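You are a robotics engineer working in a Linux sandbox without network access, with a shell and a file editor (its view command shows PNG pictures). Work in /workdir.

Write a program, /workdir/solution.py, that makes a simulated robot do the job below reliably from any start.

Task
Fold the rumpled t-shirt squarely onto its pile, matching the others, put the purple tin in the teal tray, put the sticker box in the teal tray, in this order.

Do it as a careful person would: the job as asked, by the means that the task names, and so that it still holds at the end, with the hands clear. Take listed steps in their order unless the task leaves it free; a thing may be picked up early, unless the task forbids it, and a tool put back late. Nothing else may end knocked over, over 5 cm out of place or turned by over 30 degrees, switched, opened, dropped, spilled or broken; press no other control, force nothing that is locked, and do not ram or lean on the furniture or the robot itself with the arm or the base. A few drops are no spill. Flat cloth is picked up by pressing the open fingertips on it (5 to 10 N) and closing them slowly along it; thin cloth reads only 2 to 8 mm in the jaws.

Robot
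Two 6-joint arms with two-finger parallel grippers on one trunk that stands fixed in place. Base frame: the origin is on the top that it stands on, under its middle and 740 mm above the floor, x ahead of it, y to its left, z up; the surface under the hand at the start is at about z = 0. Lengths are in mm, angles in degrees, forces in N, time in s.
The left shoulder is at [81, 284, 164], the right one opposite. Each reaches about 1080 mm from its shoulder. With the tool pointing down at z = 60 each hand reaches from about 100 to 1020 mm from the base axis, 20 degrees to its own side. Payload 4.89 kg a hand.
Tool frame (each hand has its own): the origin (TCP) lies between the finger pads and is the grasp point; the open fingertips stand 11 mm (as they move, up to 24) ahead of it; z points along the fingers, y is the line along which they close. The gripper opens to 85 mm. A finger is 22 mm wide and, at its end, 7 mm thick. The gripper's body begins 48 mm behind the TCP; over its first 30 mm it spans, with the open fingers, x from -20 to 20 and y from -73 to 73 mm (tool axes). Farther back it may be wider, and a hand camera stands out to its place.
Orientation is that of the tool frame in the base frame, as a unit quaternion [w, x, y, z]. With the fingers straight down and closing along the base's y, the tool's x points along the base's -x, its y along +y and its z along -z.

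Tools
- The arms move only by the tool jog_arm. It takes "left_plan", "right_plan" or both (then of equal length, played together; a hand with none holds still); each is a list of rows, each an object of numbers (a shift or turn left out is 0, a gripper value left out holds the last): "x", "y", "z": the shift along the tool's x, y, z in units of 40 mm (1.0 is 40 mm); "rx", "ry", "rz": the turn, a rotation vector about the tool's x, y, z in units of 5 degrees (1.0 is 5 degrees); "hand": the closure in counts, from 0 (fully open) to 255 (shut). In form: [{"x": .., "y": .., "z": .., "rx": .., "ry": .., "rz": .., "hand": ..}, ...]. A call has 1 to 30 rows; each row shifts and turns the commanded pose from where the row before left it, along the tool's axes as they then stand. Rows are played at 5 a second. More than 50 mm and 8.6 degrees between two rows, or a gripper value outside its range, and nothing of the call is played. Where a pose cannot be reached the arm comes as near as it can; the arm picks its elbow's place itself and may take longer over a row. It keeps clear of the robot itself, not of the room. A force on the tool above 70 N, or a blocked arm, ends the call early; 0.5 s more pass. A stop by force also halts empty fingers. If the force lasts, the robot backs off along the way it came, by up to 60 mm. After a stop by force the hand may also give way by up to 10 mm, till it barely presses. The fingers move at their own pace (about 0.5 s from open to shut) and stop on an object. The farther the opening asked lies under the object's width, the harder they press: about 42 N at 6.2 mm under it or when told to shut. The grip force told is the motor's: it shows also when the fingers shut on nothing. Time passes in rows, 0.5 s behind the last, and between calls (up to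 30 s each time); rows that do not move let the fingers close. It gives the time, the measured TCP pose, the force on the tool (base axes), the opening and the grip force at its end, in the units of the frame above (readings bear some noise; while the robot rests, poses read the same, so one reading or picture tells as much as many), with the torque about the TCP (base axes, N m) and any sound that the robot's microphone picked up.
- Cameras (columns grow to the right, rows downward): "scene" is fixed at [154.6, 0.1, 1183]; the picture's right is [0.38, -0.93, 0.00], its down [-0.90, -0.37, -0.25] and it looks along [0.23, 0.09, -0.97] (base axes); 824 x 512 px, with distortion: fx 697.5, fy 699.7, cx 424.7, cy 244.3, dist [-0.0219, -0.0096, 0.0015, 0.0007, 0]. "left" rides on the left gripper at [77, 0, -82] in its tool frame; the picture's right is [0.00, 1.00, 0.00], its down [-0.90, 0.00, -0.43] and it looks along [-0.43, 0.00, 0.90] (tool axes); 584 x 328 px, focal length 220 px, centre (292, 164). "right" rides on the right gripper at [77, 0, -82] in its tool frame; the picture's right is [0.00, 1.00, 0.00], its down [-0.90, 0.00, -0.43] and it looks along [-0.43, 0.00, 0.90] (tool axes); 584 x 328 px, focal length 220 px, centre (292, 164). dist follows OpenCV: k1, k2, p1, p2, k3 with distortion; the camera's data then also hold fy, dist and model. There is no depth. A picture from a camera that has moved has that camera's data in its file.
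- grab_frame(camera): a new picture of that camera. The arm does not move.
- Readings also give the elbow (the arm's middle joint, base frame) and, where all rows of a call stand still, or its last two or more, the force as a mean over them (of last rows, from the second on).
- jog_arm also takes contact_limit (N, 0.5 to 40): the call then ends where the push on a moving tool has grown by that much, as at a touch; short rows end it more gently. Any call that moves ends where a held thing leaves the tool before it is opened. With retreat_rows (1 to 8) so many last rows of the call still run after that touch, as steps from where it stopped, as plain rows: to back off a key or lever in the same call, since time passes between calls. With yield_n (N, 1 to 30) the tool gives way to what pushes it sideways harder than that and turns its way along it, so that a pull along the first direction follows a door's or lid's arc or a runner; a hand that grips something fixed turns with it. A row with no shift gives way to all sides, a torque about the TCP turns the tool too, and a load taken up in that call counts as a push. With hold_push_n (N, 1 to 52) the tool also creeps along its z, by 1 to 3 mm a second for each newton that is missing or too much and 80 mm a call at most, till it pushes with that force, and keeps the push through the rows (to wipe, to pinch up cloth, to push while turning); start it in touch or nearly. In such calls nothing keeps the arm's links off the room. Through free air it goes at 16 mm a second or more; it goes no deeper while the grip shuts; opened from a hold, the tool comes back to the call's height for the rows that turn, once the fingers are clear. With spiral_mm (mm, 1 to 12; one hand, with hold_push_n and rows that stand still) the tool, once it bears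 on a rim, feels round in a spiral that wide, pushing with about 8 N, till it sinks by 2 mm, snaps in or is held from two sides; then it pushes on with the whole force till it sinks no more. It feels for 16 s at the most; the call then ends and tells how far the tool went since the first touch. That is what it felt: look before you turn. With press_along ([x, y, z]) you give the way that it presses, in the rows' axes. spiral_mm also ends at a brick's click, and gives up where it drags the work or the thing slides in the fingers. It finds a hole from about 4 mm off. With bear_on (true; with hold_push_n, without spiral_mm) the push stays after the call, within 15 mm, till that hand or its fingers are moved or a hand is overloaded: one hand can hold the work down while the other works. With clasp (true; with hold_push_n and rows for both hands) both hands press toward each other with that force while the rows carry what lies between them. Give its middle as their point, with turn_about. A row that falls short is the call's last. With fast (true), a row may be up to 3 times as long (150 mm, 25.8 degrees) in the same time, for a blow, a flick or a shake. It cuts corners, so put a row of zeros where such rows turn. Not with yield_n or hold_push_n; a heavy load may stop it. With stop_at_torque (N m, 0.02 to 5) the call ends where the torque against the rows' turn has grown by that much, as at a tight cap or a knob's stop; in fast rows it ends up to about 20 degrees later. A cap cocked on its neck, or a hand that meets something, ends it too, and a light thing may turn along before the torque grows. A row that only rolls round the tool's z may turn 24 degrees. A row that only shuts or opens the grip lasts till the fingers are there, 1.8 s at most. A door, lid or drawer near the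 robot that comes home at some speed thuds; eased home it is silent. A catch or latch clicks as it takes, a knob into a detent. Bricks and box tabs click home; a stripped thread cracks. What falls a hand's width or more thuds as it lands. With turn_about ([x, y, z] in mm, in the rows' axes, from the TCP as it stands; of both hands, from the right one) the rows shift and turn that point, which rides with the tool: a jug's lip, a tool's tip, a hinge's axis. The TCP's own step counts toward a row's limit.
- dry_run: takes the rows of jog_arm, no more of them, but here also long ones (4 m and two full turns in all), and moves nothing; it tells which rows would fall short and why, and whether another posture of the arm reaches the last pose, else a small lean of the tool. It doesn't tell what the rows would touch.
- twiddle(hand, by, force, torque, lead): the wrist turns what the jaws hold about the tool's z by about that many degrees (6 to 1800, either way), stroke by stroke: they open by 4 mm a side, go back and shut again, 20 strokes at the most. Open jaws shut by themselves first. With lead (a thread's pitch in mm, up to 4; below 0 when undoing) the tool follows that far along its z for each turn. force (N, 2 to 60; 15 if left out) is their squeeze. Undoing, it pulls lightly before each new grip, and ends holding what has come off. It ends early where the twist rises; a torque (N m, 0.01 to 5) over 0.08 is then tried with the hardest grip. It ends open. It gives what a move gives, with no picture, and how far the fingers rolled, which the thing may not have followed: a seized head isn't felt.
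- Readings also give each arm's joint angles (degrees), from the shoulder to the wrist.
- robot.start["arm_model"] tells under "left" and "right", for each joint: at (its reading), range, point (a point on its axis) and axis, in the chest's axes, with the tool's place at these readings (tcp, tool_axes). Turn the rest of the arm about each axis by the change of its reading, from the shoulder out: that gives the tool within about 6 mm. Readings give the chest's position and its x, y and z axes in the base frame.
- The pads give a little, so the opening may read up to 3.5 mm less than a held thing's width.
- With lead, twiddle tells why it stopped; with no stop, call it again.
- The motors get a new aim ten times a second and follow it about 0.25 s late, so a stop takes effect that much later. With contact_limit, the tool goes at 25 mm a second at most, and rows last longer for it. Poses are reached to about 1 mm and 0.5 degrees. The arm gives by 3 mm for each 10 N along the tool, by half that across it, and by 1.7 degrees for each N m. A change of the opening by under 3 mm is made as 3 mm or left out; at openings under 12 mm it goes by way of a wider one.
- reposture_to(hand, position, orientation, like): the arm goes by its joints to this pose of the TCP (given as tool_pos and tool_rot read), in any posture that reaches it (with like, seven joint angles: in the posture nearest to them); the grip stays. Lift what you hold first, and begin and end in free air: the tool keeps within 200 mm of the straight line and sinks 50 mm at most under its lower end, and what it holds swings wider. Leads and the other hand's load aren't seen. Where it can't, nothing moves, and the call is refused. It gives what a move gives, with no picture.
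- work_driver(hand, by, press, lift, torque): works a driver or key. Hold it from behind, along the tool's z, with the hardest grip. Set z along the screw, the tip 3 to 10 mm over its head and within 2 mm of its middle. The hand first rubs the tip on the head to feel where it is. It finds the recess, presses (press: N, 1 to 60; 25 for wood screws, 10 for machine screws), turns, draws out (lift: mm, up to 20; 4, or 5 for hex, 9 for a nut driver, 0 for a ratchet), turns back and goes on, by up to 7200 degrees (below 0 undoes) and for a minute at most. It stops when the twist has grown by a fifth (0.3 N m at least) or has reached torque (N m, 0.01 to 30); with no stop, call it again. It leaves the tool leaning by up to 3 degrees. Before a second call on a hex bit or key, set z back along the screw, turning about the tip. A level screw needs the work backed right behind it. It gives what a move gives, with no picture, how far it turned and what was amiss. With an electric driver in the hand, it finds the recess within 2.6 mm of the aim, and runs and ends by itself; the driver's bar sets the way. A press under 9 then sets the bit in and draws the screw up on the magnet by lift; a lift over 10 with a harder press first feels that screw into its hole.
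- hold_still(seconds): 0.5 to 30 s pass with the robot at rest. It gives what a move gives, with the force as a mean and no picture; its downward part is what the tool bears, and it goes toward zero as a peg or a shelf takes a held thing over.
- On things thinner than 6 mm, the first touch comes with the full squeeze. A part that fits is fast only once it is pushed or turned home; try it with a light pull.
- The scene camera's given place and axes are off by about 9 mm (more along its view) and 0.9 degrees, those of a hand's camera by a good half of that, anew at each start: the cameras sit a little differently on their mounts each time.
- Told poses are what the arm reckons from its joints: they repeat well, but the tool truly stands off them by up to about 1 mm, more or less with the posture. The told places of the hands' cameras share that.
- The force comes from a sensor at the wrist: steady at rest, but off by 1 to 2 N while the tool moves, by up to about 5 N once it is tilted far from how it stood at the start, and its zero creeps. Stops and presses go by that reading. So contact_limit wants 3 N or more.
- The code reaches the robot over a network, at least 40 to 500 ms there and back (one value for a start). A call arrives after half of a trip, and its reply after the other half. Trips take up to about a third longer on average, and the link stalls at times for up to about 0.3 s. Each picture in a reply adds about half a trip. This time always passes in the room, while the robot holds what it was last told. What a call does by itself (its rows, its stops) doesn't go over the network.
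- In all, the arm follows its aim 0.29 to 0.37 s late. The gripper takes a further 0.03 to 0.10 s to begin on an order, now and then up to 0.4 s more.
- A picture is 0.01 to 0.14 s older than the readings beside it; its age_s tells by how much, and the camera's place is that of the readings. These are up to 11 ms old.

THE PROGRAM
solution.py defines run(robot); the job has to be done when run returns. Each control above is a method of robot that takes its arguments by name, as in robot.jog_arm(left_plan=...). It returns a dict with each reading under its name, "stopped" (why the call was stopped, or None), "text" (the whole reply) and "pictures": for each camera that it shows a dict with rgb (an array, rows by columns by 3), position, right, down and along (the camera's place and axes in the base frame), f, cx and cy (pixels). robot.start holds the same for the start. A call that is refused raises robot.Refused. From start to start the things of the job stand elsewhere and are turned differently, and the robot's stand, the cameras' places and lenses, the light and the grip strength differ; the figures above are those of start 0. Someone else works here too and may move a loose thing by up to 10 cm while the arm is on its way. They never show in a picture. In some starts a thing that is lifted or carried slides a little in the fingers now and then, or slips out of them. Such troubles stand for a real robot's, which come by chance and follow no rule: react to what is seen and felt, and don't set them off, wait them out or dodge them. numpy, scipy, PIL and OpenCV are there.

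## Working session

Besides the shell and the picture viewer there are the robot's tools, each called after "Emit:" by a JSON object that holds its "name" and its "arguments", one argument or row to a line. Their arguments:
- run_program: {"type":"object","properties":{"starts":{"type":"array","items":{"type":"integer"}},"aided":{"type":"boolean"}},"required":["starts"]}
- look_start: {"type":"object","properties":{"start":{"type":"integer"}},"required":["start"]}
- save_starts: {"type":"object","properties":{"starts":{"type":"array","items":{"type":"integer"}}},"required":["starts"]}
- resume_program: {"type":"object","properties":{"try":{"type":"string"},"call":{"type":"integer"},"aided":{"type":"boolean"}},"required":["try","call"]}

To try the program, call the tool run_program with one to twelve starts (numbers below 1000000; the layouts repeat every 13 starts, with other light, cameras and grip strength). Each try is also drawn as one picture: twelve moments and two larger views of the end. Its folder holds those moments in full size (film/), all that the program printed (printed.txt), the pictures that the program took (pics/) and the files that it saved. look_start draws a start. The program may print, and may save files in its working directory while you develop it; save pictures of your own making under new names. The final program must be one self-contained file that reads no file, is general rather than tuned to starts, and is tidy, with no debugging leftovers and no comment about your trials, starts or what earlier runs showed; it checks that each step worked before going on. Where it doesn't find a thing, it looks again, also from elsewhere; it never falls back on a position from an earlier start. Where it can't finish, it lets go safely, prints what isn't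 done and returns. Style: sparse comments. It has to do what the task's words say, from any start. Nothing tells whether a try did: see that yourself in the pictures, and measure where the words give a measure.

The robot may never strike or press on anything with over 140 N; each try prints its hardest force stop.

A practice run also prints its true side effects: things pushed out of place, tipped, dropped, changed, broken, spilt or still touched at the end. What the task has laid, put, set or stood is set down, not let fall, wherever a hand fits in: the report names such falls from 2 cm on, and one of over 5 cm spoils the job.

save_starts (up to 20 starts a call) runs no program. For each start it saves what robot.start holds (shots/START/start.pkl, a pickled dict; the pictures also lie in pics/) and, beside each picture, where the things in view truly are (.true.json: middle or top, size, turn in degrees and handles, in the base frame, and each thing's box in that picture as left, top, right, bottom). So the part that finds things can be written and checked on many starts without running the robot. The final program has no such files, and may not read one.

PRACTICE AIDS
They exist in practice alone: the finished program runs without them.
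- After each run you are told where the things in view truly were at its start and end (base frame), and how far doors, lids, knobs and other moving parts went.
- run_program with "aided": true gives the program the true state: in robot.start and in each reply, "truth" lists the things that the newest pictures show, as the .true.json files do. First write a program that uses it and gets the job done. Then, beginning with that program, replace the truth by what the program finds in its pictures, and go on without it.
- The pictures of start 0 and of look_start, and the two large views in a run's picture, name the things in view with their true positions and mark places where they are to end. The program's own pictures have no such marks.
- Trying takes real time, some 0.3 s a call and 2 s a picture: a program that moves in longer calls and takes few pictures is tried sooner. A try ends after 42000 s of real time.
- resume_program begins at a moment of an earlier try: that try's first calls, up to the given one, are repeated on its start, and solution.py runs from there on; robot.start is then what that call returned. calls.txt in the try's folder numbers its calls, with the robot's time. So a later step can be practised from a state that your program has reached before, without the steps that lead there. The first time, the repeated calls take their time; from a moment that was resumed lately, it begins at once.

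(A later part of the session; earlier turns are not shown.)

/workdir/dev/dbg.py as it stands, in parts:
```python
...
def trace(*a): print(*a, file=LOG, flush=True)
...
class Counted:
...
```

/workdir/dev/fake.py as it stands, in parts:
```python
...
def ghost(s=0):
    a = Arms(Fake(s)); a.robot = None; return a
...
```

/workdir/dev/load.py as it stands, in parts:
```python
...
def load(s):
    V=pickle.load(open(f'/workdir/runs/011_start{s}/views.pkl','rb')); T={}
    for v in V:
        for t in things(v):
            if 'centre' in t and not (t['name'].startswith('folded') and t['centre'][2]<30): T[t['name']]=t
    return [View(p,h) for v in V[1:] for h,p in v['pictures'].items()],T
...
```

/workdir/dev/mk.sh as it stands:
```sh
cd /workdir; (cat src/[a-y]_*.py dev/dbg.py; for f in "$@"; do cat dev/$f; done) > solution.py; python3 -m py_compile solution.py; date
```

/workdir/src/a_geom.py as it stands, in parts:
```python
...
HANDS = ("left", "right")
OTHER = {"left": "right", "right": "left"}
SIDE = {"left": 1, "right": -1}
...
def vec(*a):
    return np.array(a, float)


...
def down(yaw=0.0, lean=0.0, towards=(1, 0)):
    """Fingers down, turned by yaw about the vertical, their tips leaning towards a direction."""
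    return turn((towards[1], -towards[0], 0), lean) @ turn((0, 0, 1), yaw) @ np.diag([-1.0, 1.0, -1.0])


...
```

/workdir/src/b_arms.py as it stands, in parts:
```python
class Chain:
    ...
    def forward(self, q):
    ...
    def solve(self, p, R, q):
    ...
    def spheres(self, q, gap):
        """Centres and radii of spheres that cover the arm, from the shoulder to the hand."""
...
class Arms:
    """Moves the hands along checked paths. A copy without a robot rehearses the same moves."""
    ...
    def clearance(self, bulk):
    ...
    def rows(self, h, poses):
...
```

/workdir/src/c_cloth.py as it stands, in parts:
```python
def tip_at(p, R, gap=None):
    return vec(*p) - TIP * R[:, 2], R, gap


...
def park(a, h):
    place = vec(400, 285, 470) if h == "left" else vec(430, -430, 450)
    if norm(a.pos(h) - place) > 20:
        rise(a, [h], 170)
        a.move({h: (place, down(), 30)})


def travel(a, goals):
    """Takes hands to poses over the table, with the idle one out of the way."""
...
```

```bash
cd /workdir; cat src/i_items.py src/y_main.py dev/dbg.py; cat dev/ks.py dev/lg.sh; cat dev/t11.py dev/fake.py
```

```text
TALL = {"purple tin": 18, "sticker box": 20, "teal tray": 22}
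AREA = {"purple tin": 1960, "sticker box": 3150, "teal tray": 16500}


def spot(scene, view, name):
    """The thing's rectangle where this view shows all of it."""
    top = view.top(TALL[name] * (0.9 if name == "teal tray" else 0.6))
    for part in blobs(closed(opened(top.has[name] & scene.table, 2), 8), 0.3 * AREA[name]):
        hull = filled(GRID[part])
        if 0.75 < hull.sum() * CELL ** 2 / AREA[name] < 1.5 and top.seen[grown(hull, 5)].all():
            rect = Rect.around(hull)
            rect.centre = GRID[hull].mean(0)
            scene.seen_at[name] = rect.centre
            return rect
    return None


def find(scene, name):
    """Looks straight down on a thing where it was last seen, then over the table."""
    sweep = [(vec(x, y), 400) for y in (scene.right - 150, scene.right + 150) for x in (540, 300)]
    for _ in range(3):
        for place, z in [(scene.seen_at[name], z) for z in (230, 400) if name in scene.seen_at] + sweep:
            view = scene.look({"right": (vec(*(place + (40, 0)), z), down(0, 8, (-1, 0)), 85)})[0]
            rect = spot(scene, view, name)
            keep(name.split()[-1], [view])
            if rect and norm(rect.centre - view.frame()[0][:2]) < 0.3 * z + 20:
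                return rect, view
            if rect:
                break
    raise Trouble(f"the {name} was not found")


def lies_in(thing, tray):
    reach = np.abs(tray.local(GRID[thing.mask(-4)])).max(0)
    return (reach < vec(tray.length, tray.width) / 2 + 3).all()


def grasp_yaw(thing, name, view, tray):
    """The turn of the hand that leaves most room for the fingers beside the thing."""
    clutter = opened(~view.top(10).has["table"], 3) & ~thing.mask(7)
    room = cv2.distanceTransform((~clutter).astype(np.uint8), cv2.DIST_L2, 3) * CELL
    yaws = heading(tray.axis) + np.arange(0, 180, 15.0) if name == "purple tin" else [heading(thing.axis)]

    def score(yaw):
        fingers = [thing.centre + s * (thing.width / 2 + 12) * perp(bearing(yaw)) + t * bearing(yaw) for s in (1, -1) for t in (-9, 9)]
        return min(sample(room, np.array(fingers)).min(), 22) - abs(wrap(yaw - heading(tray.axis), 180)) / 90

    return wrap(max(yaws, key=score) - 30, 180) + 30


def pick(scene, name, thing, yaw):
    """Centres the hand over the thing, takes it gently and lifts it; returns the height at which it was taken."""
    a, h = scene.a, "right"
    for _ in range(4):
        view = scene.look({h: (vec(*thing.centre, 110), down(yaw), 85)})[0]
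        keep("over", [view])
        now = spot(scene, view, name)
        if now is None:
            raise Trouble(f"the {name} has been moved")
        near = norm(now.centre - thing.centre) < 8 and (name == "purple tin" or abs(wrap(heading(now.axis) - yaw, 180)) < 8)
        if not near:
            raise Trouble(f"the {name} has been moved")
        break
    width, z = thing.width, 24
    a.move({h: ((*now.centre, 55), None, width + 12)})
    if not a.move({h: ((*now.centre, z),)}, step=10, contact_limit=8):
        raise Trouble(f"the fingers landed on the {name}")
    for gap in np.arange(width + 1, width - 14, -3.1):
        a.move({h: (None, None, gap)})
        if a.last[h + "_gripper_force"] > 10:
            break
    else:
        raise Trouble(f"the {name} was missed")
    a.move({h: ((*now.centre, 95),)}, step=25)
    return z


def put_in_tray(scene, name, beside=None):
    a, h = scene.a, "right"
    for _ in range(7):
        try:
            tray, _ = find(scene, "teal tray")
            other = find(scene, beside)[0] if beside else None
            thing, view = find(scene, name)
            trace("ITEM", name, thing.centre, round(heading(thing.axis)), thing.length, thing.width, "tray", tray.centre, round(heading(tray.axis)), tray.length, tray.width)
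            if lies_in(thing, tray):
                return
            yaw = grasp_yaw(thing, name, view, tray)
            z = pick(scene, name, thing, yaw)
            along = -np.sign(tray.local(other.centre)[0]) * 37 if other else np.sign(tray.axis[1]) * 45
            place, yaw = tray.at(along, 0), wrap(heading(tray.axis) - yaw, 180) + yaw
            a.move({h: ((*place, 95), down(yaw))}, {h: ((*place, z + 30),)}, step=25, spin=5)
            a.move({h: ((*place, z - 3),)}, step=5, contact_limit=4)
            if a.pos(h)[2] > z + 11:
                raise Trouble(f"the {name} met something over the tray")
            a.move({h: (None, None, a.opening[h] + 9)})
            rise(a, [h], 110)
            scene.seen_at[name] = place
        except Trouble as why:
            trace("TROUBLE", why)
            put_back(scene, name)
    raise Trouble(f"the {name} would not go in the tray")


def put_back(scene, name):
    """Sets a thing that is still held down where it was taken."""
    a, h = scene.a, "right"
    if a.last[h + "_gripper_force"] > 8 and a.opening[h] > 20:
        a.move({h: ((*a.pos(h)[:2], 95),)}, {h: ((*scene.seen_at[name], 95),)}, {h: ((*scene.seen_at[name], 55),)}, step=25)
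        a.move({h: ((*scene.seen_at[name], 20),)}, step=5, contact_limit=4)
        a.move({h: (None, None, a.opening[h] + 9)})
    rise(a, [h], 110)
def shirt_onto_pile(scene):
    for _ in range(1):
        try:
            return stack(scene, fold(scene, *unfold(scene)))
        except Trouble as why:
            trace("TROUBLE", why)
            let_go(scene)
    raise Trouble("the shirt would not fold neatly")


def run(robot):
    a = Arms(Counted(robot))
    steps = {"fold the t-shirt onto its pile": shirt_onto_pile,
             "put the purple tin in the teal tray": partial(put_in_tray, name="purple tin"),
             "put the sticker box in the teal tray": partial(put_in_tray, name="sticker box", beside="purple tin")}
    try:
        scene = Scene(a)
        trace("SCENE", scene.pile.centre, heading(scene.pile.axis), scene.pile.length, scene.pile.width, scene.pile.top, "lane", scene.right, scene.left, scene.middle, scene.seen_at)
        keep_scene(scene)
        for step in list(steps):
            steps[step](scene)
            del steps[step]
        rise(a, HANDS, 300)
    except Trouble as why:
        print(f"Not done: {'; '.join(steps)} ({why}).")
import time, os, pickle
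START = int(os.getcwd().split('start')[-1].split('_')[0]) if 'start' in os.getcwd() else 0
LOG = open('log.txt', 'w')
def ii(v): return [int(round(x)) for x in v]
def trace(*a): print(*a, file=LOG, flush=True)
def shirt_truth(r):
    for t in r.get('truth', {}).get('things', []) if isinstance(r.get('truth'), dict) else r.get('truth', []):
        if 'own_corners' in t: return t
CALLS = [0]
def trace_move(a, part, kw):
    r = a.last
    s = f"    #{CALLS[0]} t={r['clock']} w={time.time() % 100000:.0f} n={len(next(iter(part.values())))} {kw or ''} "
    for h in part:
        s += f"| {h[0]} {ii(r[h+'_tool_pos'])} e={ii(np.array(r[h+'_tool_pos']) - part[h][-1][0])} F={r[h+'_contact_force']} g={r[h+'_finger_gap']}/{r[h+'_gripper_force']} "
    if r['stopped']: s += 'STOP ' + r['stopped']
    extra = [l for l in r['text'].split('\n') if not l.startswith(('left_', 'right_', 'chest', 'clock', 'left joints', 'right joints', 'stops so far', 'hardest press')) and l != r['stopped']]
    trace(s, extra or '')
    t = shirt_truth(r)
    if t: trace('          ', [ii(c) for c in t['own_corners']], ii(t['neck']), t['lies_open'], t['top_z'])
class Counted:
    def __init__(self, robot):
        self.robot, self.Refused = robot, robot.Refused
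        self.start = dict(robot.start)
        if 'arm_model' not in self.start:
            self.start['arm_model'] = pickle.load(open('/workdir/shots/0/start.pkl', 'rb'))['arm_model']
    def __getattr__(self, name):
        def call(**kw):
            CALLS[0] += 1
            return getattr(self.robot, name)(**kw)
        return call
KEPT = [0]
def keep(tag, views):
    KEPT[0] += 1
    pickle.dump([(v.picture, v.hand, v.mount) for v in views], open(f'k{KEPT[0]:02d}_{tag}.pkl', 'wb'))
    trace('KEEP', KEPT[0], tag, 'call', CALLS[0])
def keep_scene(scene):
    pickle.dump({k: vars(v) if k == 'pile' else v for k, v in vars(scene).items() if k != 'a'}, open('scene.pkl', 'wb'))
def load_scene(a, path):
    sc = Scene.__new__(Scene); sc.a = a
    vars(sc).update(pickle.load(open(path, 'rb'))); sc.pile = Rect(**sc.pile)
    a.height = lambda xy: sample(sc.heights, xy)
    return sc
exec(open('/workdir/dev/load.py').read())
def views_of(f): return [View(*v) for v in pickle.load(open(f,'rb'))]
def blend(V,z=0):
    num=0; den=0
    for v in V:
        w=v.top(z).seen*np.exp(-np.linalg.norm(GRID-v.frame()[0][:2],axis=2)/25)
        num=num+rgb(v,z)*w[...,None]; den=den+w
    return (num/np.maximum(den,1e-30)[...,None]).astype(np.uint8)
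def tile(f,sc,size):
    V=views_of(f)
    if 'stacked' in f or 'pile' in f:
        im=Image.fromarray(blend(V,65)); c=sc['pile']['centre']; half=100
        P=Rect(**sc['pile']); ImageDraw.Draw(im).polygon([tuple(((CORNER-P.at(a*P.length/2,b*P.width/2))/CELL)[::-1]) for a,b in ((1,1),(1,-1),(-1,-1),(-1,1))],outline='cyan')
    else: im=Image.fromarray(blend(V)); c=vec(430,sc['middle']); half=165
    r,k=((CORNER-c)/CELL).astype(int)
    return im.crop((k-half,r-half,k+half,r+half)).resize((size,size),Image.LANCZOS)
if __name__=='__main__':
    run=sys.argv[1]; starts=sys.argv[2].split(','); size=int(sys.argv[3]) if len(sys.argv)>3 else 200
    sl=slice(*[int(x) if x else None for x in sys.argv[4].split(':')]) if len(sys.argv)>4 else slice(None)
    per=1800//size; rows=[]
    for s in starts:
        d=f'/workdir/runs/{run}_start{s}'
        sc=pickle.load(open(d+'/scene.pkl','rb'))
        fs=[f for f in sorted(glob.glob(d+'/k*.pkl')) if f.endswith(('shirt.pkl','stacked.pkl'))][sl]
        T=[]
        for f in fs:
            t=tile(f,sc,size); ImageDraw.Draw(t).text((3,3),f'{s} {f.split("/")[-1][1:3]}'); T.append(t)
        rows+=[T[i:i+per] for i in range(0,len(T),per)]
    if len(sys.argv)>5:
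        T=sum(rows,[]); rows=[T[i:i+per] for i in range(0,len(T),per)]
    W=Image.new('RGB',(size*max(map(len,rows)),size*len(rows)))
    for i,row in enumerate(rows):
        for j,t in enumerate(row): W.paste(t,(j*size,i*size))
    W.save('/workdir/pics/v.png')
grep -v "^           \[" runs/$1/log.txt | sed 's/ w=[0-9]*//; s/; the commanded pose is now the measured one//' | cut -c1-${2:-230}
exec(open('/workdir/dev/load.py').read())
import sys
VERB=len(sys.argv)>2
LOGS=[]
def trace(*a):
    LOGS.append(' '.join(map(str,a)))
def scene_for(s):
    V,T=load(s); a=ghost(s%13)
    sc=Scene.__new__(Scene); sc.a=a
    m,table,sh,seen=pickle.load(open(f'/tmp/sv{s}.pkl','rb'))
    g=globals(); g['calibrate']=lambda v,t: m
    t=T['folded orange t-shirt']
    def fp(patch):
        sc.pile=Rect(vec(*t['centre'][:2]),bearing(t['yaw']-90),222,186,54); sc.heights[sc.pile.mask(5)]=54; return True
    sc.find_pile=fp; assert sc.survey(V[:8])
    return sc,T
def home(sc): travel(sc.a,{h:(vec(450,min(sc.middle,120)+SIDE[h]*160,440),down(-90*SIDE[h]),85) for h in HANDS})
TEMPLATE=[(435,57),(395,160),(340,225),(285,204),(290,157),(0,159)]
def synth(foot,ang,pts=None):
    pts=pts or TEMPLATE
    pts=pts+[(x,-y) for x,y in pts[::-1]]
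    r=Rect(vec(*foot),bearing(ang),0,0); P=np.array([r.at(*p) for p in pts])
    m=cv2.fillPoly(np.zeros(SHAPE,np.uint8),[np.round((CORNER-P)/CELL)[:,::-1].astype(np.int32)],1)>0
    return Shirt(m,np.zeros(SHAPE,bool))
def attempt(sc,name,f):
    del LOGS[:]; t0=time.time(); keepst=(dict(sc.a.aim),dict(sc.a.joints),dict(sc.a.opening))
    try: r=f(); home(sc); res='ok'
    except Trouble as e: res='FAIL '+str(e); r=None
    n=[l for l in LOGS if l.startswith('cannot')]
    if res!='ok' or 'hem' in name and n: print(f'   {name}: {res} ({len(n)} no, {time.time()-t0:.0f}s)', [ii(x) for x in r] if isinstance(r,list) else '', ([x[7:70] for x in n[:12]] if VERB else sorted(set(x[7:50] for x in n))[:6]) if res!='ok' else '')
    sc.a.aim,sc.a.joints,sc.a.opening=keepst
if __name__=='__main__':
  for s in map(int,sys.argv[1].split(',')):
    sc,T=scene_for(s); M=sc.middle; C=M
    print(s,s%13,'lane',sc.right,sc.left,'middle',M,C,{k:ii(v) for k,v in sc.seen_at.items()})
    home(sc)
    from types import SimpleNamespace as NS
    attempt(sc,'pile view',lambda: [travel(sc.a,{"right": (vec(*(sc.pile.centre + (155, side)), 340), down(0, 30, (-1, 0)), 85)}) for side in (-70,70)] and None)
    attempt(sc,'heap',lambda: drag_heap(sc,NS(centre=vec(*T['orange t-shirt']['centre'][:2]))))
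    attempt(sc,'tip',lambda: drag_by(sc,vec(560,C)))
    fake=NS(inside=lambda p:p)
    attempt(sc,'ends',lambda: lay_pair(sc,fake,vec(190,C),vec(620,C),list(ways_across(sc,400,(170,110))),400,480))
    for sg in (1,-1):
        ways=ways_along(sc)
        attempt(sc,f'side{sg}',lambda: lay_pair(sc,fake,vec(420,M+sg*100),vec(200,M-sg*150+(sg<0)*min(0,100-M)),ways,490,345))
        for pr in (0,999):
            sh=synth((400,M+sg*165),-90*sg); sh.printed=pr
            attempt(sc,f'hem{sg},{pr}',lambda: lay_by_hem(sc,sh,sh.hem()))
    sh=synth((238,M),0); sh.printed=999
    attempt(sc,'hem wrong',lambda: lay_by_hem(sc,sh,sh.hem()))
    body=sh.spread(sh.hem())
    for sd in (1,-1): attempt(sc,f'fold{sd}',lambda: fold_side(sc,sh,body,sd))
    st=synth((238,M),0,[(435,57),(420,96),(0,96)])
    attempt(sc,'hemfold',lambda: fold_hem(sc,st,Rect(vec(238+217,M),vec(1,0),435,192)))
    sc.look_at_pile=lambda c:None
    attempt(sc,'stack',lambda: stack(sc,Rect(vec(238+435-117,M),vec(1,0),234,192)))
import pickle, sys, glob, time
def trace(*a): print(*a)
def trace_move(*a): pass
for f in sorted(glob.glob('/workdir/src/[a-y]_*.py')): exec(compile(open(f).read(), f, 'exec'))
np.set_printoptions(precision=1, suppress=True, linewidth=150)
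class Fake:
    def __init__(self, s=0): self.start = pickle.load(open(f'/workdir/shots/{s}/start.pkl', 'rb'))
def ghost(s=0):
    a = Arms(Fake(s)); a.robot = None; return a
def keep(*a): pass
def ii(v): return [int(round(x)) for x in v]
```

```bash
cd /workdir; cat dev/load.py; ls runs; python3 dev/ks.py 016 52,53,55,58,59,61,62,64 150; ls runs/016_start53; ls /tmp/sv*.pkl
```

```text
exec(open('/workdir/dev/fake.py').read())
from PIL import Image, ImageDraw
S011=(26,27,28,29,31,32,33,34,35,36,37,38)
def things(r): return r['truth']['things'] if isinstance(r['truth'],dict) else r['truth']
def load(s):
    V=pickle.load(open(f'/workdir/runs/011_start{s}/views.pkl','rb')); T={}
    for v in V:
        for t in things(v):
            if 'centre' in t and not (t['name'].startswith('folded') and t['centre'][2]<30): T[t['name']]=t
    return [View(p,h) for v in V[1:] for h,p in v['pictures'].items()],T
def rgb(view,z=0):
    uv=view.pixels(np.dstack([GRID,np.full(SHAPE,z)])).astype(np.float32)
    return cv2.remap(view.picture['rgb'],uv,None,cv2.INTER_CUBIC)
002_start7
003_start0
004_start0
004_start1
005_start0
006_start0
006_start1
006_start10
006_start12
006_start14
006_start3
006_start4
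006_start5
007_start10
008_start10
009_start10
010_start10
011_start26
011_start27
011_start28
011_start29
011_start31
011_start32
011_start33
011_start34
011_start35
011_start36
011_start37
011_start38
012_start10
013_start10
014_start40
014_start45
014_start46
014_start48
014_start49
014_start51
015_start45
016_start52
016_start53
016_start55
016_start58
016_start59
016_start61
016_start62
016_start64
calls.txt
film
film.png
k01_pile.pkl
k02_shirt.pkl
k03_shirt.pkl
k04_shirt.pkl
k05_shirt.pkl
k06_shirt.pkl
k07_shirt.pkl
k08_shirt.pkl
k09_shirt.pkl
k10_stacked.pkl
k11_tray.pkl
k12_tin.pkl
k13_over.pkl
k14_tray.pkl
k15_tin.pkl
k16_tray.pkl
k17_tin.pkl
k18_box.pkl
k19_over.pkl
k20_tray.pkl
k21_tin.pkl
k22_box.pkl
log.txt
pics
printed.txt
scene.pkl
solution.py
/tmp/sv26.pkl
/tmp/sv27.pkl
/tmp/sv28.pkl
/tmp/sv29.pkl
/tmp/sv31.pkl
/tmp/sv32.pkl
/tmp/sv33.pkl
/tmp/sv34.pkl
/tmp/sv35.pkl
/tmp/sv36.pkl
/tmp/sv37.pkl
/tmp/sv38.pkl
```

View /workdir/pics/v.png

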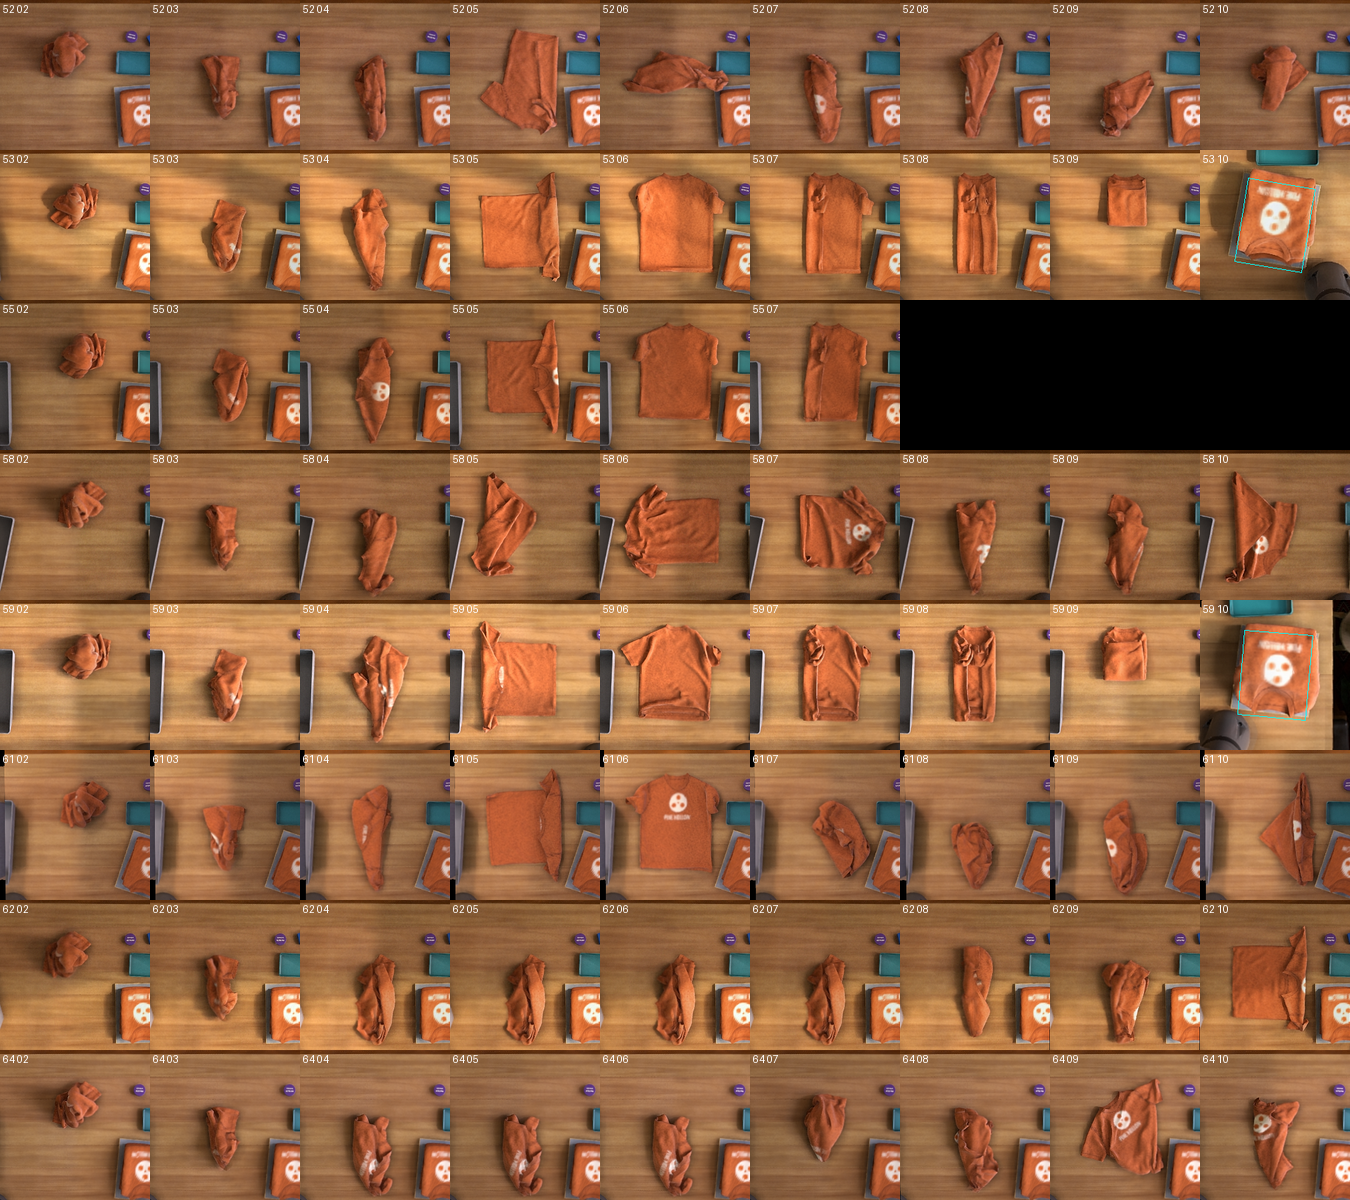

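```bash
cd /workdir; cat > dev/e13.py <<'EOF'
def run(robot):
    a = Arms(Counted(robot))
    out = []
    for h in HANDS:
        park(a, OTHER[h]); travel(a, {h: (vec(430, SIDE[h] * 200, 200), down(), 26)})
        for name, R in dict(d0=down(0), dm=down(-90 * SIDE[h]), dp=down(90 * SIDE[h]), li=down(0, 45, (0, -SIDE[h])), lo=down(0, 45, (0, SIDE[h])), li3=down(0, 25, (0, -SIDE[h])), lo3=down(0, 25, (0, SIDE[h]))).items():
            for y in range(-100, 451, 50):
                poses = [tip_at((x, SIDE[h] * y, 5), R) for x in range(400, 109, -10)]
                r = robot.dry_run(**{h + "_plan": a.rows(h, poses)})
                out.append((h, name, y, r["text"], poses, dict(a.joints)))
                if len(out) < 3: trace(r)
    pickle.dump(out, open("map.pkl", "wb"))
    r = robot.dry_run(right_plan=[dict(z=-1)]); trace(r)
EOF
sh dev/mk.sh e13.py
```

```text
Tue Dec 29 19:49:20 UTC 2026
```

Emit:
{"name": "run_program", "arguments": {
  "starts": [0],
  "aided": true
}}

```text
start 0: the program ran to its end; ended at 32 s after 173 calls; force stops 0; side effects: none; picture: runs/017_start0/film.png
truly, at the start (base frame, mm): orange t-shirt middle [518.0, 59.0, 32.0], its own corners (two of the hem, then the upper outer ends) [[439.0, 55.0, 1.0], [511.0, 64.0, 1.0], [567.0, -39.0, 1.0], [463.0, 136.0, 1.0]], the middle of its top edge [602.0, 37.0, 5.0], 20% lying open; purple tin middle [596.0, -245.0, 9.0], turned 76.0 degrees; tee tray top [482.0, -266.0, 4.0], turned 88.0 degrees; sticker box middle [592.0, -350.0, 10.0], turned 119.0 degrees; teal tray middle [482.0, -266.0, 11.0], turned 88.0 degrees; shirt basket middle [378.0, 538.0, 45.0], turned 180.0 degrees; folded orange t-shirt middle [259.0, -294.0, 43.0], turned 96.0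 degrees; folded orange t-shirt middle [257.0, -289.0, 22.0], turned 93.0 degrees
truly, at the end (base frame, mm): orange t-shirt middle [518.0, 59.0, 32.0], its own corners (two of the hem, then the upper outer ends) [[439.0, 55.0, 1.0], [511.0, 64.0, 1.0], [567.0, -39.0, 1.0], [463.0, 136.0, 1.0]], the middle of its top edge [602.0, 37.0, 5.0], 20% lying open; purple tin middle [596.0, -245.0, 9.0], turned 76.0 degrees; tee tray top [482.0, -266.0, 4.0], turned 88.0 degrees; sticker box middle [592.0, -350.0, 10.0], turned 119.0 degrees; teal tray middle [482.0, -266.0, 11.0], turned 88.0 degrees; folded orange t-shirt middle [259.0, -294.0, 43.0], turned 96.0 degrees; folded orange t-shirt middle [257.0, -289.0, 22.0], turned 93.0 degrees; shirt board middle [260.0, -289.0, 6.0], turned 95.0 degrees
```

```bash
cd /workdir; grep -v "^    #" runs/017_start0/log.txt | cut -c1-700 | grep -v "^          "; cat > dev/t15.py <<'EOF'
exec(open('/workdir/dev/load.py').read())
import re
a=ghost(0)
for h,name,y,text,poses,joints in pickle.load(open('/workdir/runs/017_start0/map.pkl','rb')):
    m=re.search(r'fall short: rows? (\d+)',text)
    q=joints[h]; ch=a.chain[h]
    n=int(m.group(1))-1 if m else len(poses)
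    mine=None; info=''
    p0,R0,_,_=ch.forward(q)
    for s in np.linspace(0,1,12):
        q2=ch.solve(p0+(poses[0][0]-p0)*s,Rot.from_rotvec(Rot.from_matrix(poses[0][1]@R0.T).as_rotvec()*s).as_matrix()@R0,q)
        if q2 is None: break
        q=q2
    for i,(p,R,_) in enumerate(poses):
        q2=ch.solve(p,R,q)
        if q2 is None:
            if mine is None: mine=(i,'ik')
            break
        q=q2
        room=a.clearance({h:ch.spheres(q,26),OTHER[h]:a.chain[OTHER[h]].spheres(joints[OTHER[h]],30)})
        room={k:v for k,v in room.items() if h in k and 'things' not in k}
        k=min(room,key=room.get)
        if mine is None and room[k]<0: mine=(i,k)
        if i==n: info=f'{q} '+str({k[:12]:round(v) for k,v in room.items()})
    why=re.search(r'\(row \d+: ([^;]*)',text)
    if h=='left' or name=='d0': print(h[0],name,y,'robot x',400-10*n,'mine',mine and (400-10*mine[0],mine[1][:14]),why and why.group(1)[-22:],info)
EOF
python3 dev/t15.py
```

```text
{'stopped': None, 'text': 'every row is in reach', 'every row is in reach': '', 'truth': [{'name': 'orange t-shirt', 'centre': [518.0, 59.0, 32.0], 'corners': [[417.0, 110.0, 4.0], [566.0, -58.0, 8.0], [616.0, 15.0, 2.0], [447.0, 159.0, 4.0]], 'top_z': 111.0, 'own_corners': [[439.0, 55.0, 1.0], [511.0, 64.0, 1.0], [567.0, -39.0, 1.0], [463.0, 136.0, 1.0]], 'lies_open': 0.2, 'neck': [602.0, 37.0, 5.0]}, {'name': 'purple tin', 'centre': [596.0, -245.0, 9.0], 'size': [50.0, 50.0, 18.0], 'yaw': 76.0, 'tilt': 0, 'foot_top_z': [0.0, 18.0]}, {'name': 'tee tray', 'top': [482.0, -266.0, 4.0], 'size': [164.0, 94.0], 'yaw': 88.0}, {'name': 'sticker box', 'centre': [592.0, -350.0, 10.0], 'size': [70.0, 
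{'stopped': None, 'text': 'every row is in reach', 'every row is in reach': '', 'truth': [{'name': 'orange t-shirt', 'centre': [518.0, 59.0, 32.0], 'corners': [[417.0, 110.0, 4.0], [566.0, -58.0, 8.0], [616.0, 15.0, 2.0], [447.0, 159.0, 4.0]], 'top_z': 111.0, 'own_corners': [[439.0, 55.0, 1.0], [511.0, 64.0, 1.0], [567.0, -39.0, 1.0], [463.0, 136.0, 1.0]], 'lies_open': 0.2, 'neck': [602.0, 37.0, 5.0]}, {'name': 'purple tin', 'centre': [596.0, -245.0, 9.0], 'size': [50.0, 50.0, 18.0], 'yaw': 76.0, 'tilt': 0, 'foot_top_z': [0.0, 18.0]}, {'name': 'tee tray', 'top': [482.0, -266.0, 4.0], 'size': [164.0, 94.0], 'yaw': 88.0}, {'name': 'sticker box', 'centre': [592.0, -350.0, 10.0], 'size': [70.0, 
{'stopped': None, 'text': 'every row is in reach', 'every row is in reach': '', 'truth': [{'name': 'orange t-shirt', 'centre': [518.0, 59.0, 32.0], 'corners': [[417.0, 110.0, 4.0], [566.0, -58.0, 8.0], [616.0, 15.0, 2.0], [447.0, 159.0, 4.0]], 'top_z': 111.0, 'own_corners': [[439.0, 55.0, 1.0], [511.0, 64.0, 1.0], [567.0, -39.0, 1.0], [463.0, 136.0, 1.0]], 'lies_open': 0.2, 'neck': [602.0, 37.0, 5.0]}, {'name': 'purple tin', 'centre': [596.0, -245.0, 9.0], 'size': [50.0, 50.0, 18.0], 'yaw': 76.0, 'tilt': 0, 'foot_top_z': [0.0, 18.0]}, {'name': 'tee tray', 'top': [482.0, -266.0, 4.0], 'size': [164.0, 94.0], 'yaw': 88.0}, {'name': 'sticker box', 'centre': [592.0, -350.0, 10.0], 'size': [70.0, 
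l d0 -100 robot x 100 mine (140, 'the mast, left') None 
l d0 -50 robot x 100 mine (140, 'the mast, left') None 
l d0 0 robot x 100 mine (150, 'the mast, left') None 
l d0 50 robot x 100 mine (130, 'the mast, left') None 
l d0 100 robot x 100 mine None None 
l d0 150 robot x 100 mine None None 
l d0 200 robot x 170 mine (120, 'ik')  meet the robot's body [ 30.4 -22.4 159.2 136.9  90.   30.4] {"left arm's o": 32, 'the base, le': 110, 'the mast, le': 142}
l d0 250 robot x 230 mine (210, 'ik')  meet the robot's body [ 11.1 -24.  159.9 135.9  90.   11.2] {"left arm's o": 28, 'the base, le': 92, 'the mast, le': 156}
l d0 300 robot x 270 mine (250, 'ik')  meet the robot's body [ -3.8 -23.5 159.7 136.2  90.   -3.8] {"left arm's o": 29, 'the base, le': 77, 'the mast, le': 161}
l d0 350 robot x 290 mine (270, 'ik')  meet the robot's body [-16.8 -23.9 159.9 135.9  90.  -16.8] {"left arm's o": 28, 'the base, le': 67, 'the mast, le': 122}
l d0 400 robot x 300 mine (280, 'ik')  meet the robot's body [-28.9 -23.8 159.9 136.   90.  -28.9] {"left arm's o": 28, 'the base, le': 63, 'the mast, le': 94}
l d0 450 robot x 300 mine (280, 'ik')  meet the robot's body [-40.6 -23.5 159.7 136.2  90.  -40.6] {"left arm's o": 29, 'the base, le': 64, 'the mast, le': 86}
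l dm -100 robot x 100 mine (140, 'the mast, left') None 
l dm -50 robot x 100 mine (140, 'the mast, left') None 
l dm 0 robot x 100 mine (110, 'the mast, left') None 
l dm 50 robot x 100 mine None None 
l dm 100 robot x 100 mine None None 
l dm 150 robot x 100 mine None None 
l dm 200 robot x 170 mine (120, 'ik')  meet the robot's body [ 30.4 -22.3 159.2 136.9  90.  -59.6] {"left arm's o": 32, 'the base, le': 78, 'the mast, le': 159}
l dm 250 robot x 230 mine (210, 'ik')  meet the robot's body [ 11.2 -24.  159.9 135.9  90.  -78.8] {"left arm's o": 28, 'the base, le': 92, 'the mast, le': 156}
l dm 300 robot x 270 mine (250, 'ik')  meet the robot's body [ -3.8 -23.5 159.7 136.2  90.  -93.8] {"left arm's o": 29, 'the base, le': 107, 'the mast, le': 161}
l dm 350 robot x 290 mine (270, 'ik')  meet the robot's body [ -16.8  -24.   159.9  135.9   90.  -106.8] {"left arm's o": 28, 'the base, le': 102, 'the mast, le': 122}
l dm 400 robot x 300 mine (280, 'ik')  meet the robot's body [ -28.9  -23.8  159.9  136.    90.  -118.9] {"left arm's o": 28, 'the base, le': 101, 'the mast, le': 94}
l dm 450 robot x 300 mine (280, 'ik')  meet the robot's body [ -40.6  -23.5  159.7  136.2   90.  -130.6] {"left arm's o": 29, 'the base, le': 102, 'the mast, le': 86}
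l dp -100 robot x 100 mine (140, 'the mast, left') None 
l dp -50 robot x 100 mine (140, 'the mast, left') None 
l dp 0 robot x 100 mine (110, 'the mast, left') None 
l dp 50 robot x 100 mine None None 
l dp 100 robot x 100 mine None None 
l dp 150 robot x 100 mine None None 
l dp 200 robot x 170 mine (120, 'ik')  meet the robot's body [ 30.4 -22.4 159.2 136.9  90.  120.4] {"left arm's o": 32, 'the base, le': 115, 'the mast, le': 130}
l dp 250 robot x 230 mine (210, 'ik')  meet the robot's body [ 11.1 -24.1 159.9 135.8  90.  101.1] {"left arm's o": 28, 'the base, le': 112, 'the mast, le': 156}
l dp 300 robot x 270 mine (250, 'ik')  meet the robot's body [ -3.8 -23.5 159.7 136.2  90.   86.2] {"left arm's o": 29, 'the base, le': 107, 'the mast, le': 161}
l dp 350 robot x 290 mine (270, 'ik')  meet the robot's body [-16.8 -24.  159.9 135.9  90.   73.2] {"left arm's o": 28, 'the base, le': 102, 'the mast, le': 122}
l dp 400 robot x 300 mine (280, 'ik')  meet the robot's body [-28.9 -23.8 159.9 136.   90.   61.1] {"left arm's o": 28, 'the base, le': 101, 'the mast, le': 94}
l dp 450 robot x 300 mine (280, 'ik')  meet the robot's body [-40.6 -23.5 159.7 136.2  90.   49.4] {"left arm's o": 29, 'the base, le': 102, 'the mast, le': 86}
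l li -100 robot x 120 mine (150, 'the mast, left')  meet the robot's body [ 56.3  32.8 146.8 219.4  66.9  64.8] {"left arm's o": 109, 'the base, le': 115, 'the mast, le': -34}
l li -50 robot x 110 mine (150, 'the mast, left')  meet the robot's body [ 52.   33.4 155.3 227.   64.2  61.1] {"left arm's o": 57, 'the base, le': 62, 'the mast, le': -35}
l li 0 robot x 200 mine (180, 'ik')  meet the robot's body [ 29.2  28.6 159.9 214.5  51.9  38.3] {"left arm's o": 28, 'the base, le': 46, 'the mast, le': 67}
l li 50 robot x 270 mine (260, 'ik')  meet the robot's body [ 12.1  19.4 159.9 191.1  46.3  16.8] {"left arm's o": 27, 'the base, le': 60, 'the mast, le': 153}
l li 100 robot x 300 mine (290, 'ik')  meet the robot's body [ -0.5  10.8 160.5 170.8  45.   -0.7] {"left arm's o": 24, 'the base, le': 70, 'the mast, le': 158}
l li 150 robot x 310 mine (300, 'ik')  meet the robot's body [-12.4   1.9 161.  150.8  46.3 -17.3] {"left arm's o": 21, 'the base, le': 79, 'the mast, le': 170}
l li 200 robot x 320 mine (300, 'ik')  meet the robot's body [-23.7  -3.7 159.6 134.1  49.6 -31.8] {"left arm's o": 30, 'the base, le': 93, 'the mast, le': 176}
l li 250 robot x 300 mine (290, 'ik')  meet the robot's body [-38.  -12.2 160.7 116.9  56.1 -47.8] {"left arm's o": 8, 'the base, le': 74, 'the mast, le': 148}
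l li 300 robot x 290 mine (280, "left arm's own")  meet the robot's body [-50.3 -14.  159.4 107.8  63.1 -59.6] {"left arm's o": 4, 'the base, le': 47, 'the mast, le': 158}
l li 350 robot x 260 mine (250, "left arm's own")  meet the robot's body [-65.6 -16.9 159.2 100.   73.  -72.2] {"left arm's o": 3, 'the base, le': 13, 'the mast, le': 176}
l li 400 robot x 250 mine (240, "left arm's own")  meet the robot's body [-73.3 -11.7 155.9 100.4  78.2 -78. ] {"left arm's o": 8, 'the base, le': 18, 'the mast, le': 224}
l li 450 robot x 220 mine (160, "left arm's own")  meet the robot's body [-83.3  -8.3 153.2 100.2  85.3 -85.3] {"left arm's o": 15, 'the base, le': 28, 'the mast, le': 254}
l lo -100 robot x 220 mine (310, 'the mast, left') uld meet the other arm [ 66.6  45.6  75.3  78.3 106.3  73. ] {"left arm's o": 281, 'the base, le': 453, 'the mast, le': -20}
l lo -50 robot x 210 mine None uld meet the other arm [ 65.7  39.6  86.5  83.7 106.9  72.3] {"left arm's o": 281, 'the base, le': 402, 'the mast, le': 5}
l lo 0 robot x 190 mine None uld meet the other arm [ 65.5  33.9  97.   88.6 107.1  72.1] {"left arm's o": 281, 'the base, le': 349, 'the mast, le': 32}
l lo 50 robot x 110 mine (150, 'the mast, left')  meet the robot's body [ 71.   27.5 107.9  92.  103.3  76.3] {"left arm's o": 266, 'the base, le': 283, 'the mast, le': -35}
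l lo 100 robot x 120 mine (150, 'the mast, left')  meet the robot's body [ 68.1  22.5 116.4  96.1 105.3  74.1] {"left arm's o": 244, 'the base, le': 235, 'the mast, le': -33}
l lo 150 robot x 100 mine (130, 'the mast, left') None 
l lo 200 robot x 100 mine None None 
l lo 250 robot x 100 mine None None 
l lo 300 robot x 100 mine None None 
l lo 350 robot x 140 mine (110, 'the base, left')  meet the robot's body [ 43.   -6.6 155.8 114.9 121.1  52.9] {"left arm's o": 35, 'the base, le': 14, 'the mast, le': 115}
l lo 400 robot x 220 mine (200, 'ik')  meet the robot's body [ 21.7  -2.9 159.8 136.6 131.1  29.4] {"left arm's o": 28, 'the base, le': 21, 'the mast, le': 162}
l lo 450 robot x 280 mine (270, 'ik')  meet the robot's body [  6.1   6.8 160.5 161.2 134.7   8.6] {"left arm's o": 24, 'the base, le': 40, 'the mast, le': 156}
l li3 -100 robot x 100 mine (130, 'the mast, left') None 
l li3 -50 robot x 100 mine (150, 'the mast, left') None 
l li3 0 robot x 100 mine (140, 'the mast, left') None 
l li3 50 robot x 130 mine None  meet the robot's body [ 44.6   2.3 160.1 180.5  72.5  47.4] {"left arm's o": 27, 'the base, le': 83, 'the mast, le': 32}
l li3 100 robot x 220 mine (210, 'ik')  meet the robot's body [ 21.6  -4.2 160.4 165.9  66.9  23.6] {"left arm's o": 24, 'the base, le': 89, 'the mast, le': 126}
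l li3 150 robot x 260 mine (250, 'ik')  meet the robot's body [  6.5 -10.2 160.8 153.6  65.2   7.2] {"left arm's o": 22, 'the base, le': 93, 'the mast, le': 156}
l li3 200 robot x 290 mine (280, 'ik')  meet the robot's body [ -6.7 -14.  160.  142.9  65.2  -7.4] {"left arm's o": 27, 'the base, le': 102, 'the mast, le': 147}
l li3 250 robot x 300 mine (290, 'ik')  meet the robot's body [-19.3 -18.8 160.  132.4  66.5 -21.1] {"left arm's o": 26, 'the base, le': 97, 'the mast, le': 121}
l li3 300 robot x 300 mine (280, 'ik')  meet the robot's body [-32.  -23.  159.8 122.9  69.  -34.5] {"left arm's o": 14, 'the base, le': 72, 'the mast, le': 93}
l li3 350 robot x 290 mine (270, 'ik')  meet the robot's body [-45.2 -26.5 159.5 114.6  72.7 -48. ] {"left arm's o": 11, 'the base, le': 50, 'the mast, le': 71}
l li3 400 robot x 260 mine (250, "left arm's own")  meet the robot's body [-62.  -32.5 160.  105.1  78.6 -64.3] {"left arm's o": 1, 'the base, le': 24, 'the mast, le': 61}
l li3 450 robot x 250 mine (220, "left arm's own")  meet the robot's body [-71.  -26.7 157.8 107.2  82.1 -72.7] {"left arm's o": 20, 'the base, le': 34, 'the mast, le': 116}
l lo3 -100 robot x 180 mine None uld meet the other arm [ 67.2  32.2  95.2 104.1  99.4  69.2] {"left arm's o": 281, 'the base, le': 432, 'the mast, le': 42}
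l lo3 -50 robot x 100 mine None None 
l lo3 0 robot x 100 mine (140, 'the mast, left') None 
l lo3 50 robot x 100 mine (150, 'the mast, left') None 
l lo3 100 robot x 100 mine (130, 'the mast, left') None 
l lo3 150 robot x 100 mine None None 
l lo3 200 robot x 100 mine None None 
l lo3 250 robot x 100 mine None None 
l lo3 300 robot x 110 mine None  meet the robot's body [ 43.5 -25.3 159.1 116.  107.9  46.3] {"left arm's o": 11, 'the base, le': 31, 'the mast, le': 120}
l lo3 350 robot x 230 mine (210, 'ik')  meet the robot's body [ 14.5 -17.2 160.  136.2 114.2  16. ] {"left arm's o": 27, 'the base, le': 47, 'the mast, le': 157}
l lo3 400 robot x 280 mine (270, 'ik')  meet the robot's body [ -0.4 -11.4 160.1 148.9 115.   -0.4] {"left arm's o": 26, 'the base, le': 54, 'the mast, le': 158}
l lo3 450 robot x 300 mine (300, 'ik')  meet the robot's body 
r d0 -100 robot x 100 mine (140, 'the mast, righ') None 
r d0 -50 robot x 100 mine (140, 'the mast, righ') None 
r d0 0 robot x 100 mine (150, 'the mast, righ') None 
r d0 50 robot x 100 mine (130, 'the mast, righ') None 
r d0 100 robot x 100 mine None None 
r d0 150 robot x 100 mine None None 
r d0 200 robot x 170 mine (120, 'ik')  meet the robot's body [ 30.3 -22.4 159.3 136.9  90.   30.3] {"right arm's ": 32, 'the base, ri': 110, 'the mast, ri': 142}
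r d0 250 robot x 230 mine (210, 'ik')  meet the robot's body [ 11.  -24.1 159.9 135.9  90.   11. ] {"right arm's ": 28, 'the base, ri': 91, 'the mast, ri': 155}
r d0 300 robot x 270 mine (250, 'ik')  meet the robot's body [ -3.9 -23.5 159.8 136.2  90.   -3.9] {"right arm's ": 29, 'the base, ri': 77, 'the mast, ri': 160}
r d0 350 robot x 290 mine (270, 'ik')  meet the robot's body [-16.9 -23.9 159.9 136.   90.  -16.9] {"right arm's ": 28, 'the base, ri': 67, 'the mast, ri': 121}
r d0 400 robot x 300 mine (280, 'ik')  meet the robot's body [-29.  -23.8 159.9 136.1  90.  -29. ] {"right arm's ": 28, 'the base, ri': 63, 'the mast, ri': 94}
r d0 450 robot x 300 mine (280, 'ik')  meet the robot's body [-40.7 -23.4 159.7 136.3  90.  -40.7] {"right arm's ": 29, 'the base, ri': 64, 'the mast, ri': 86}
```

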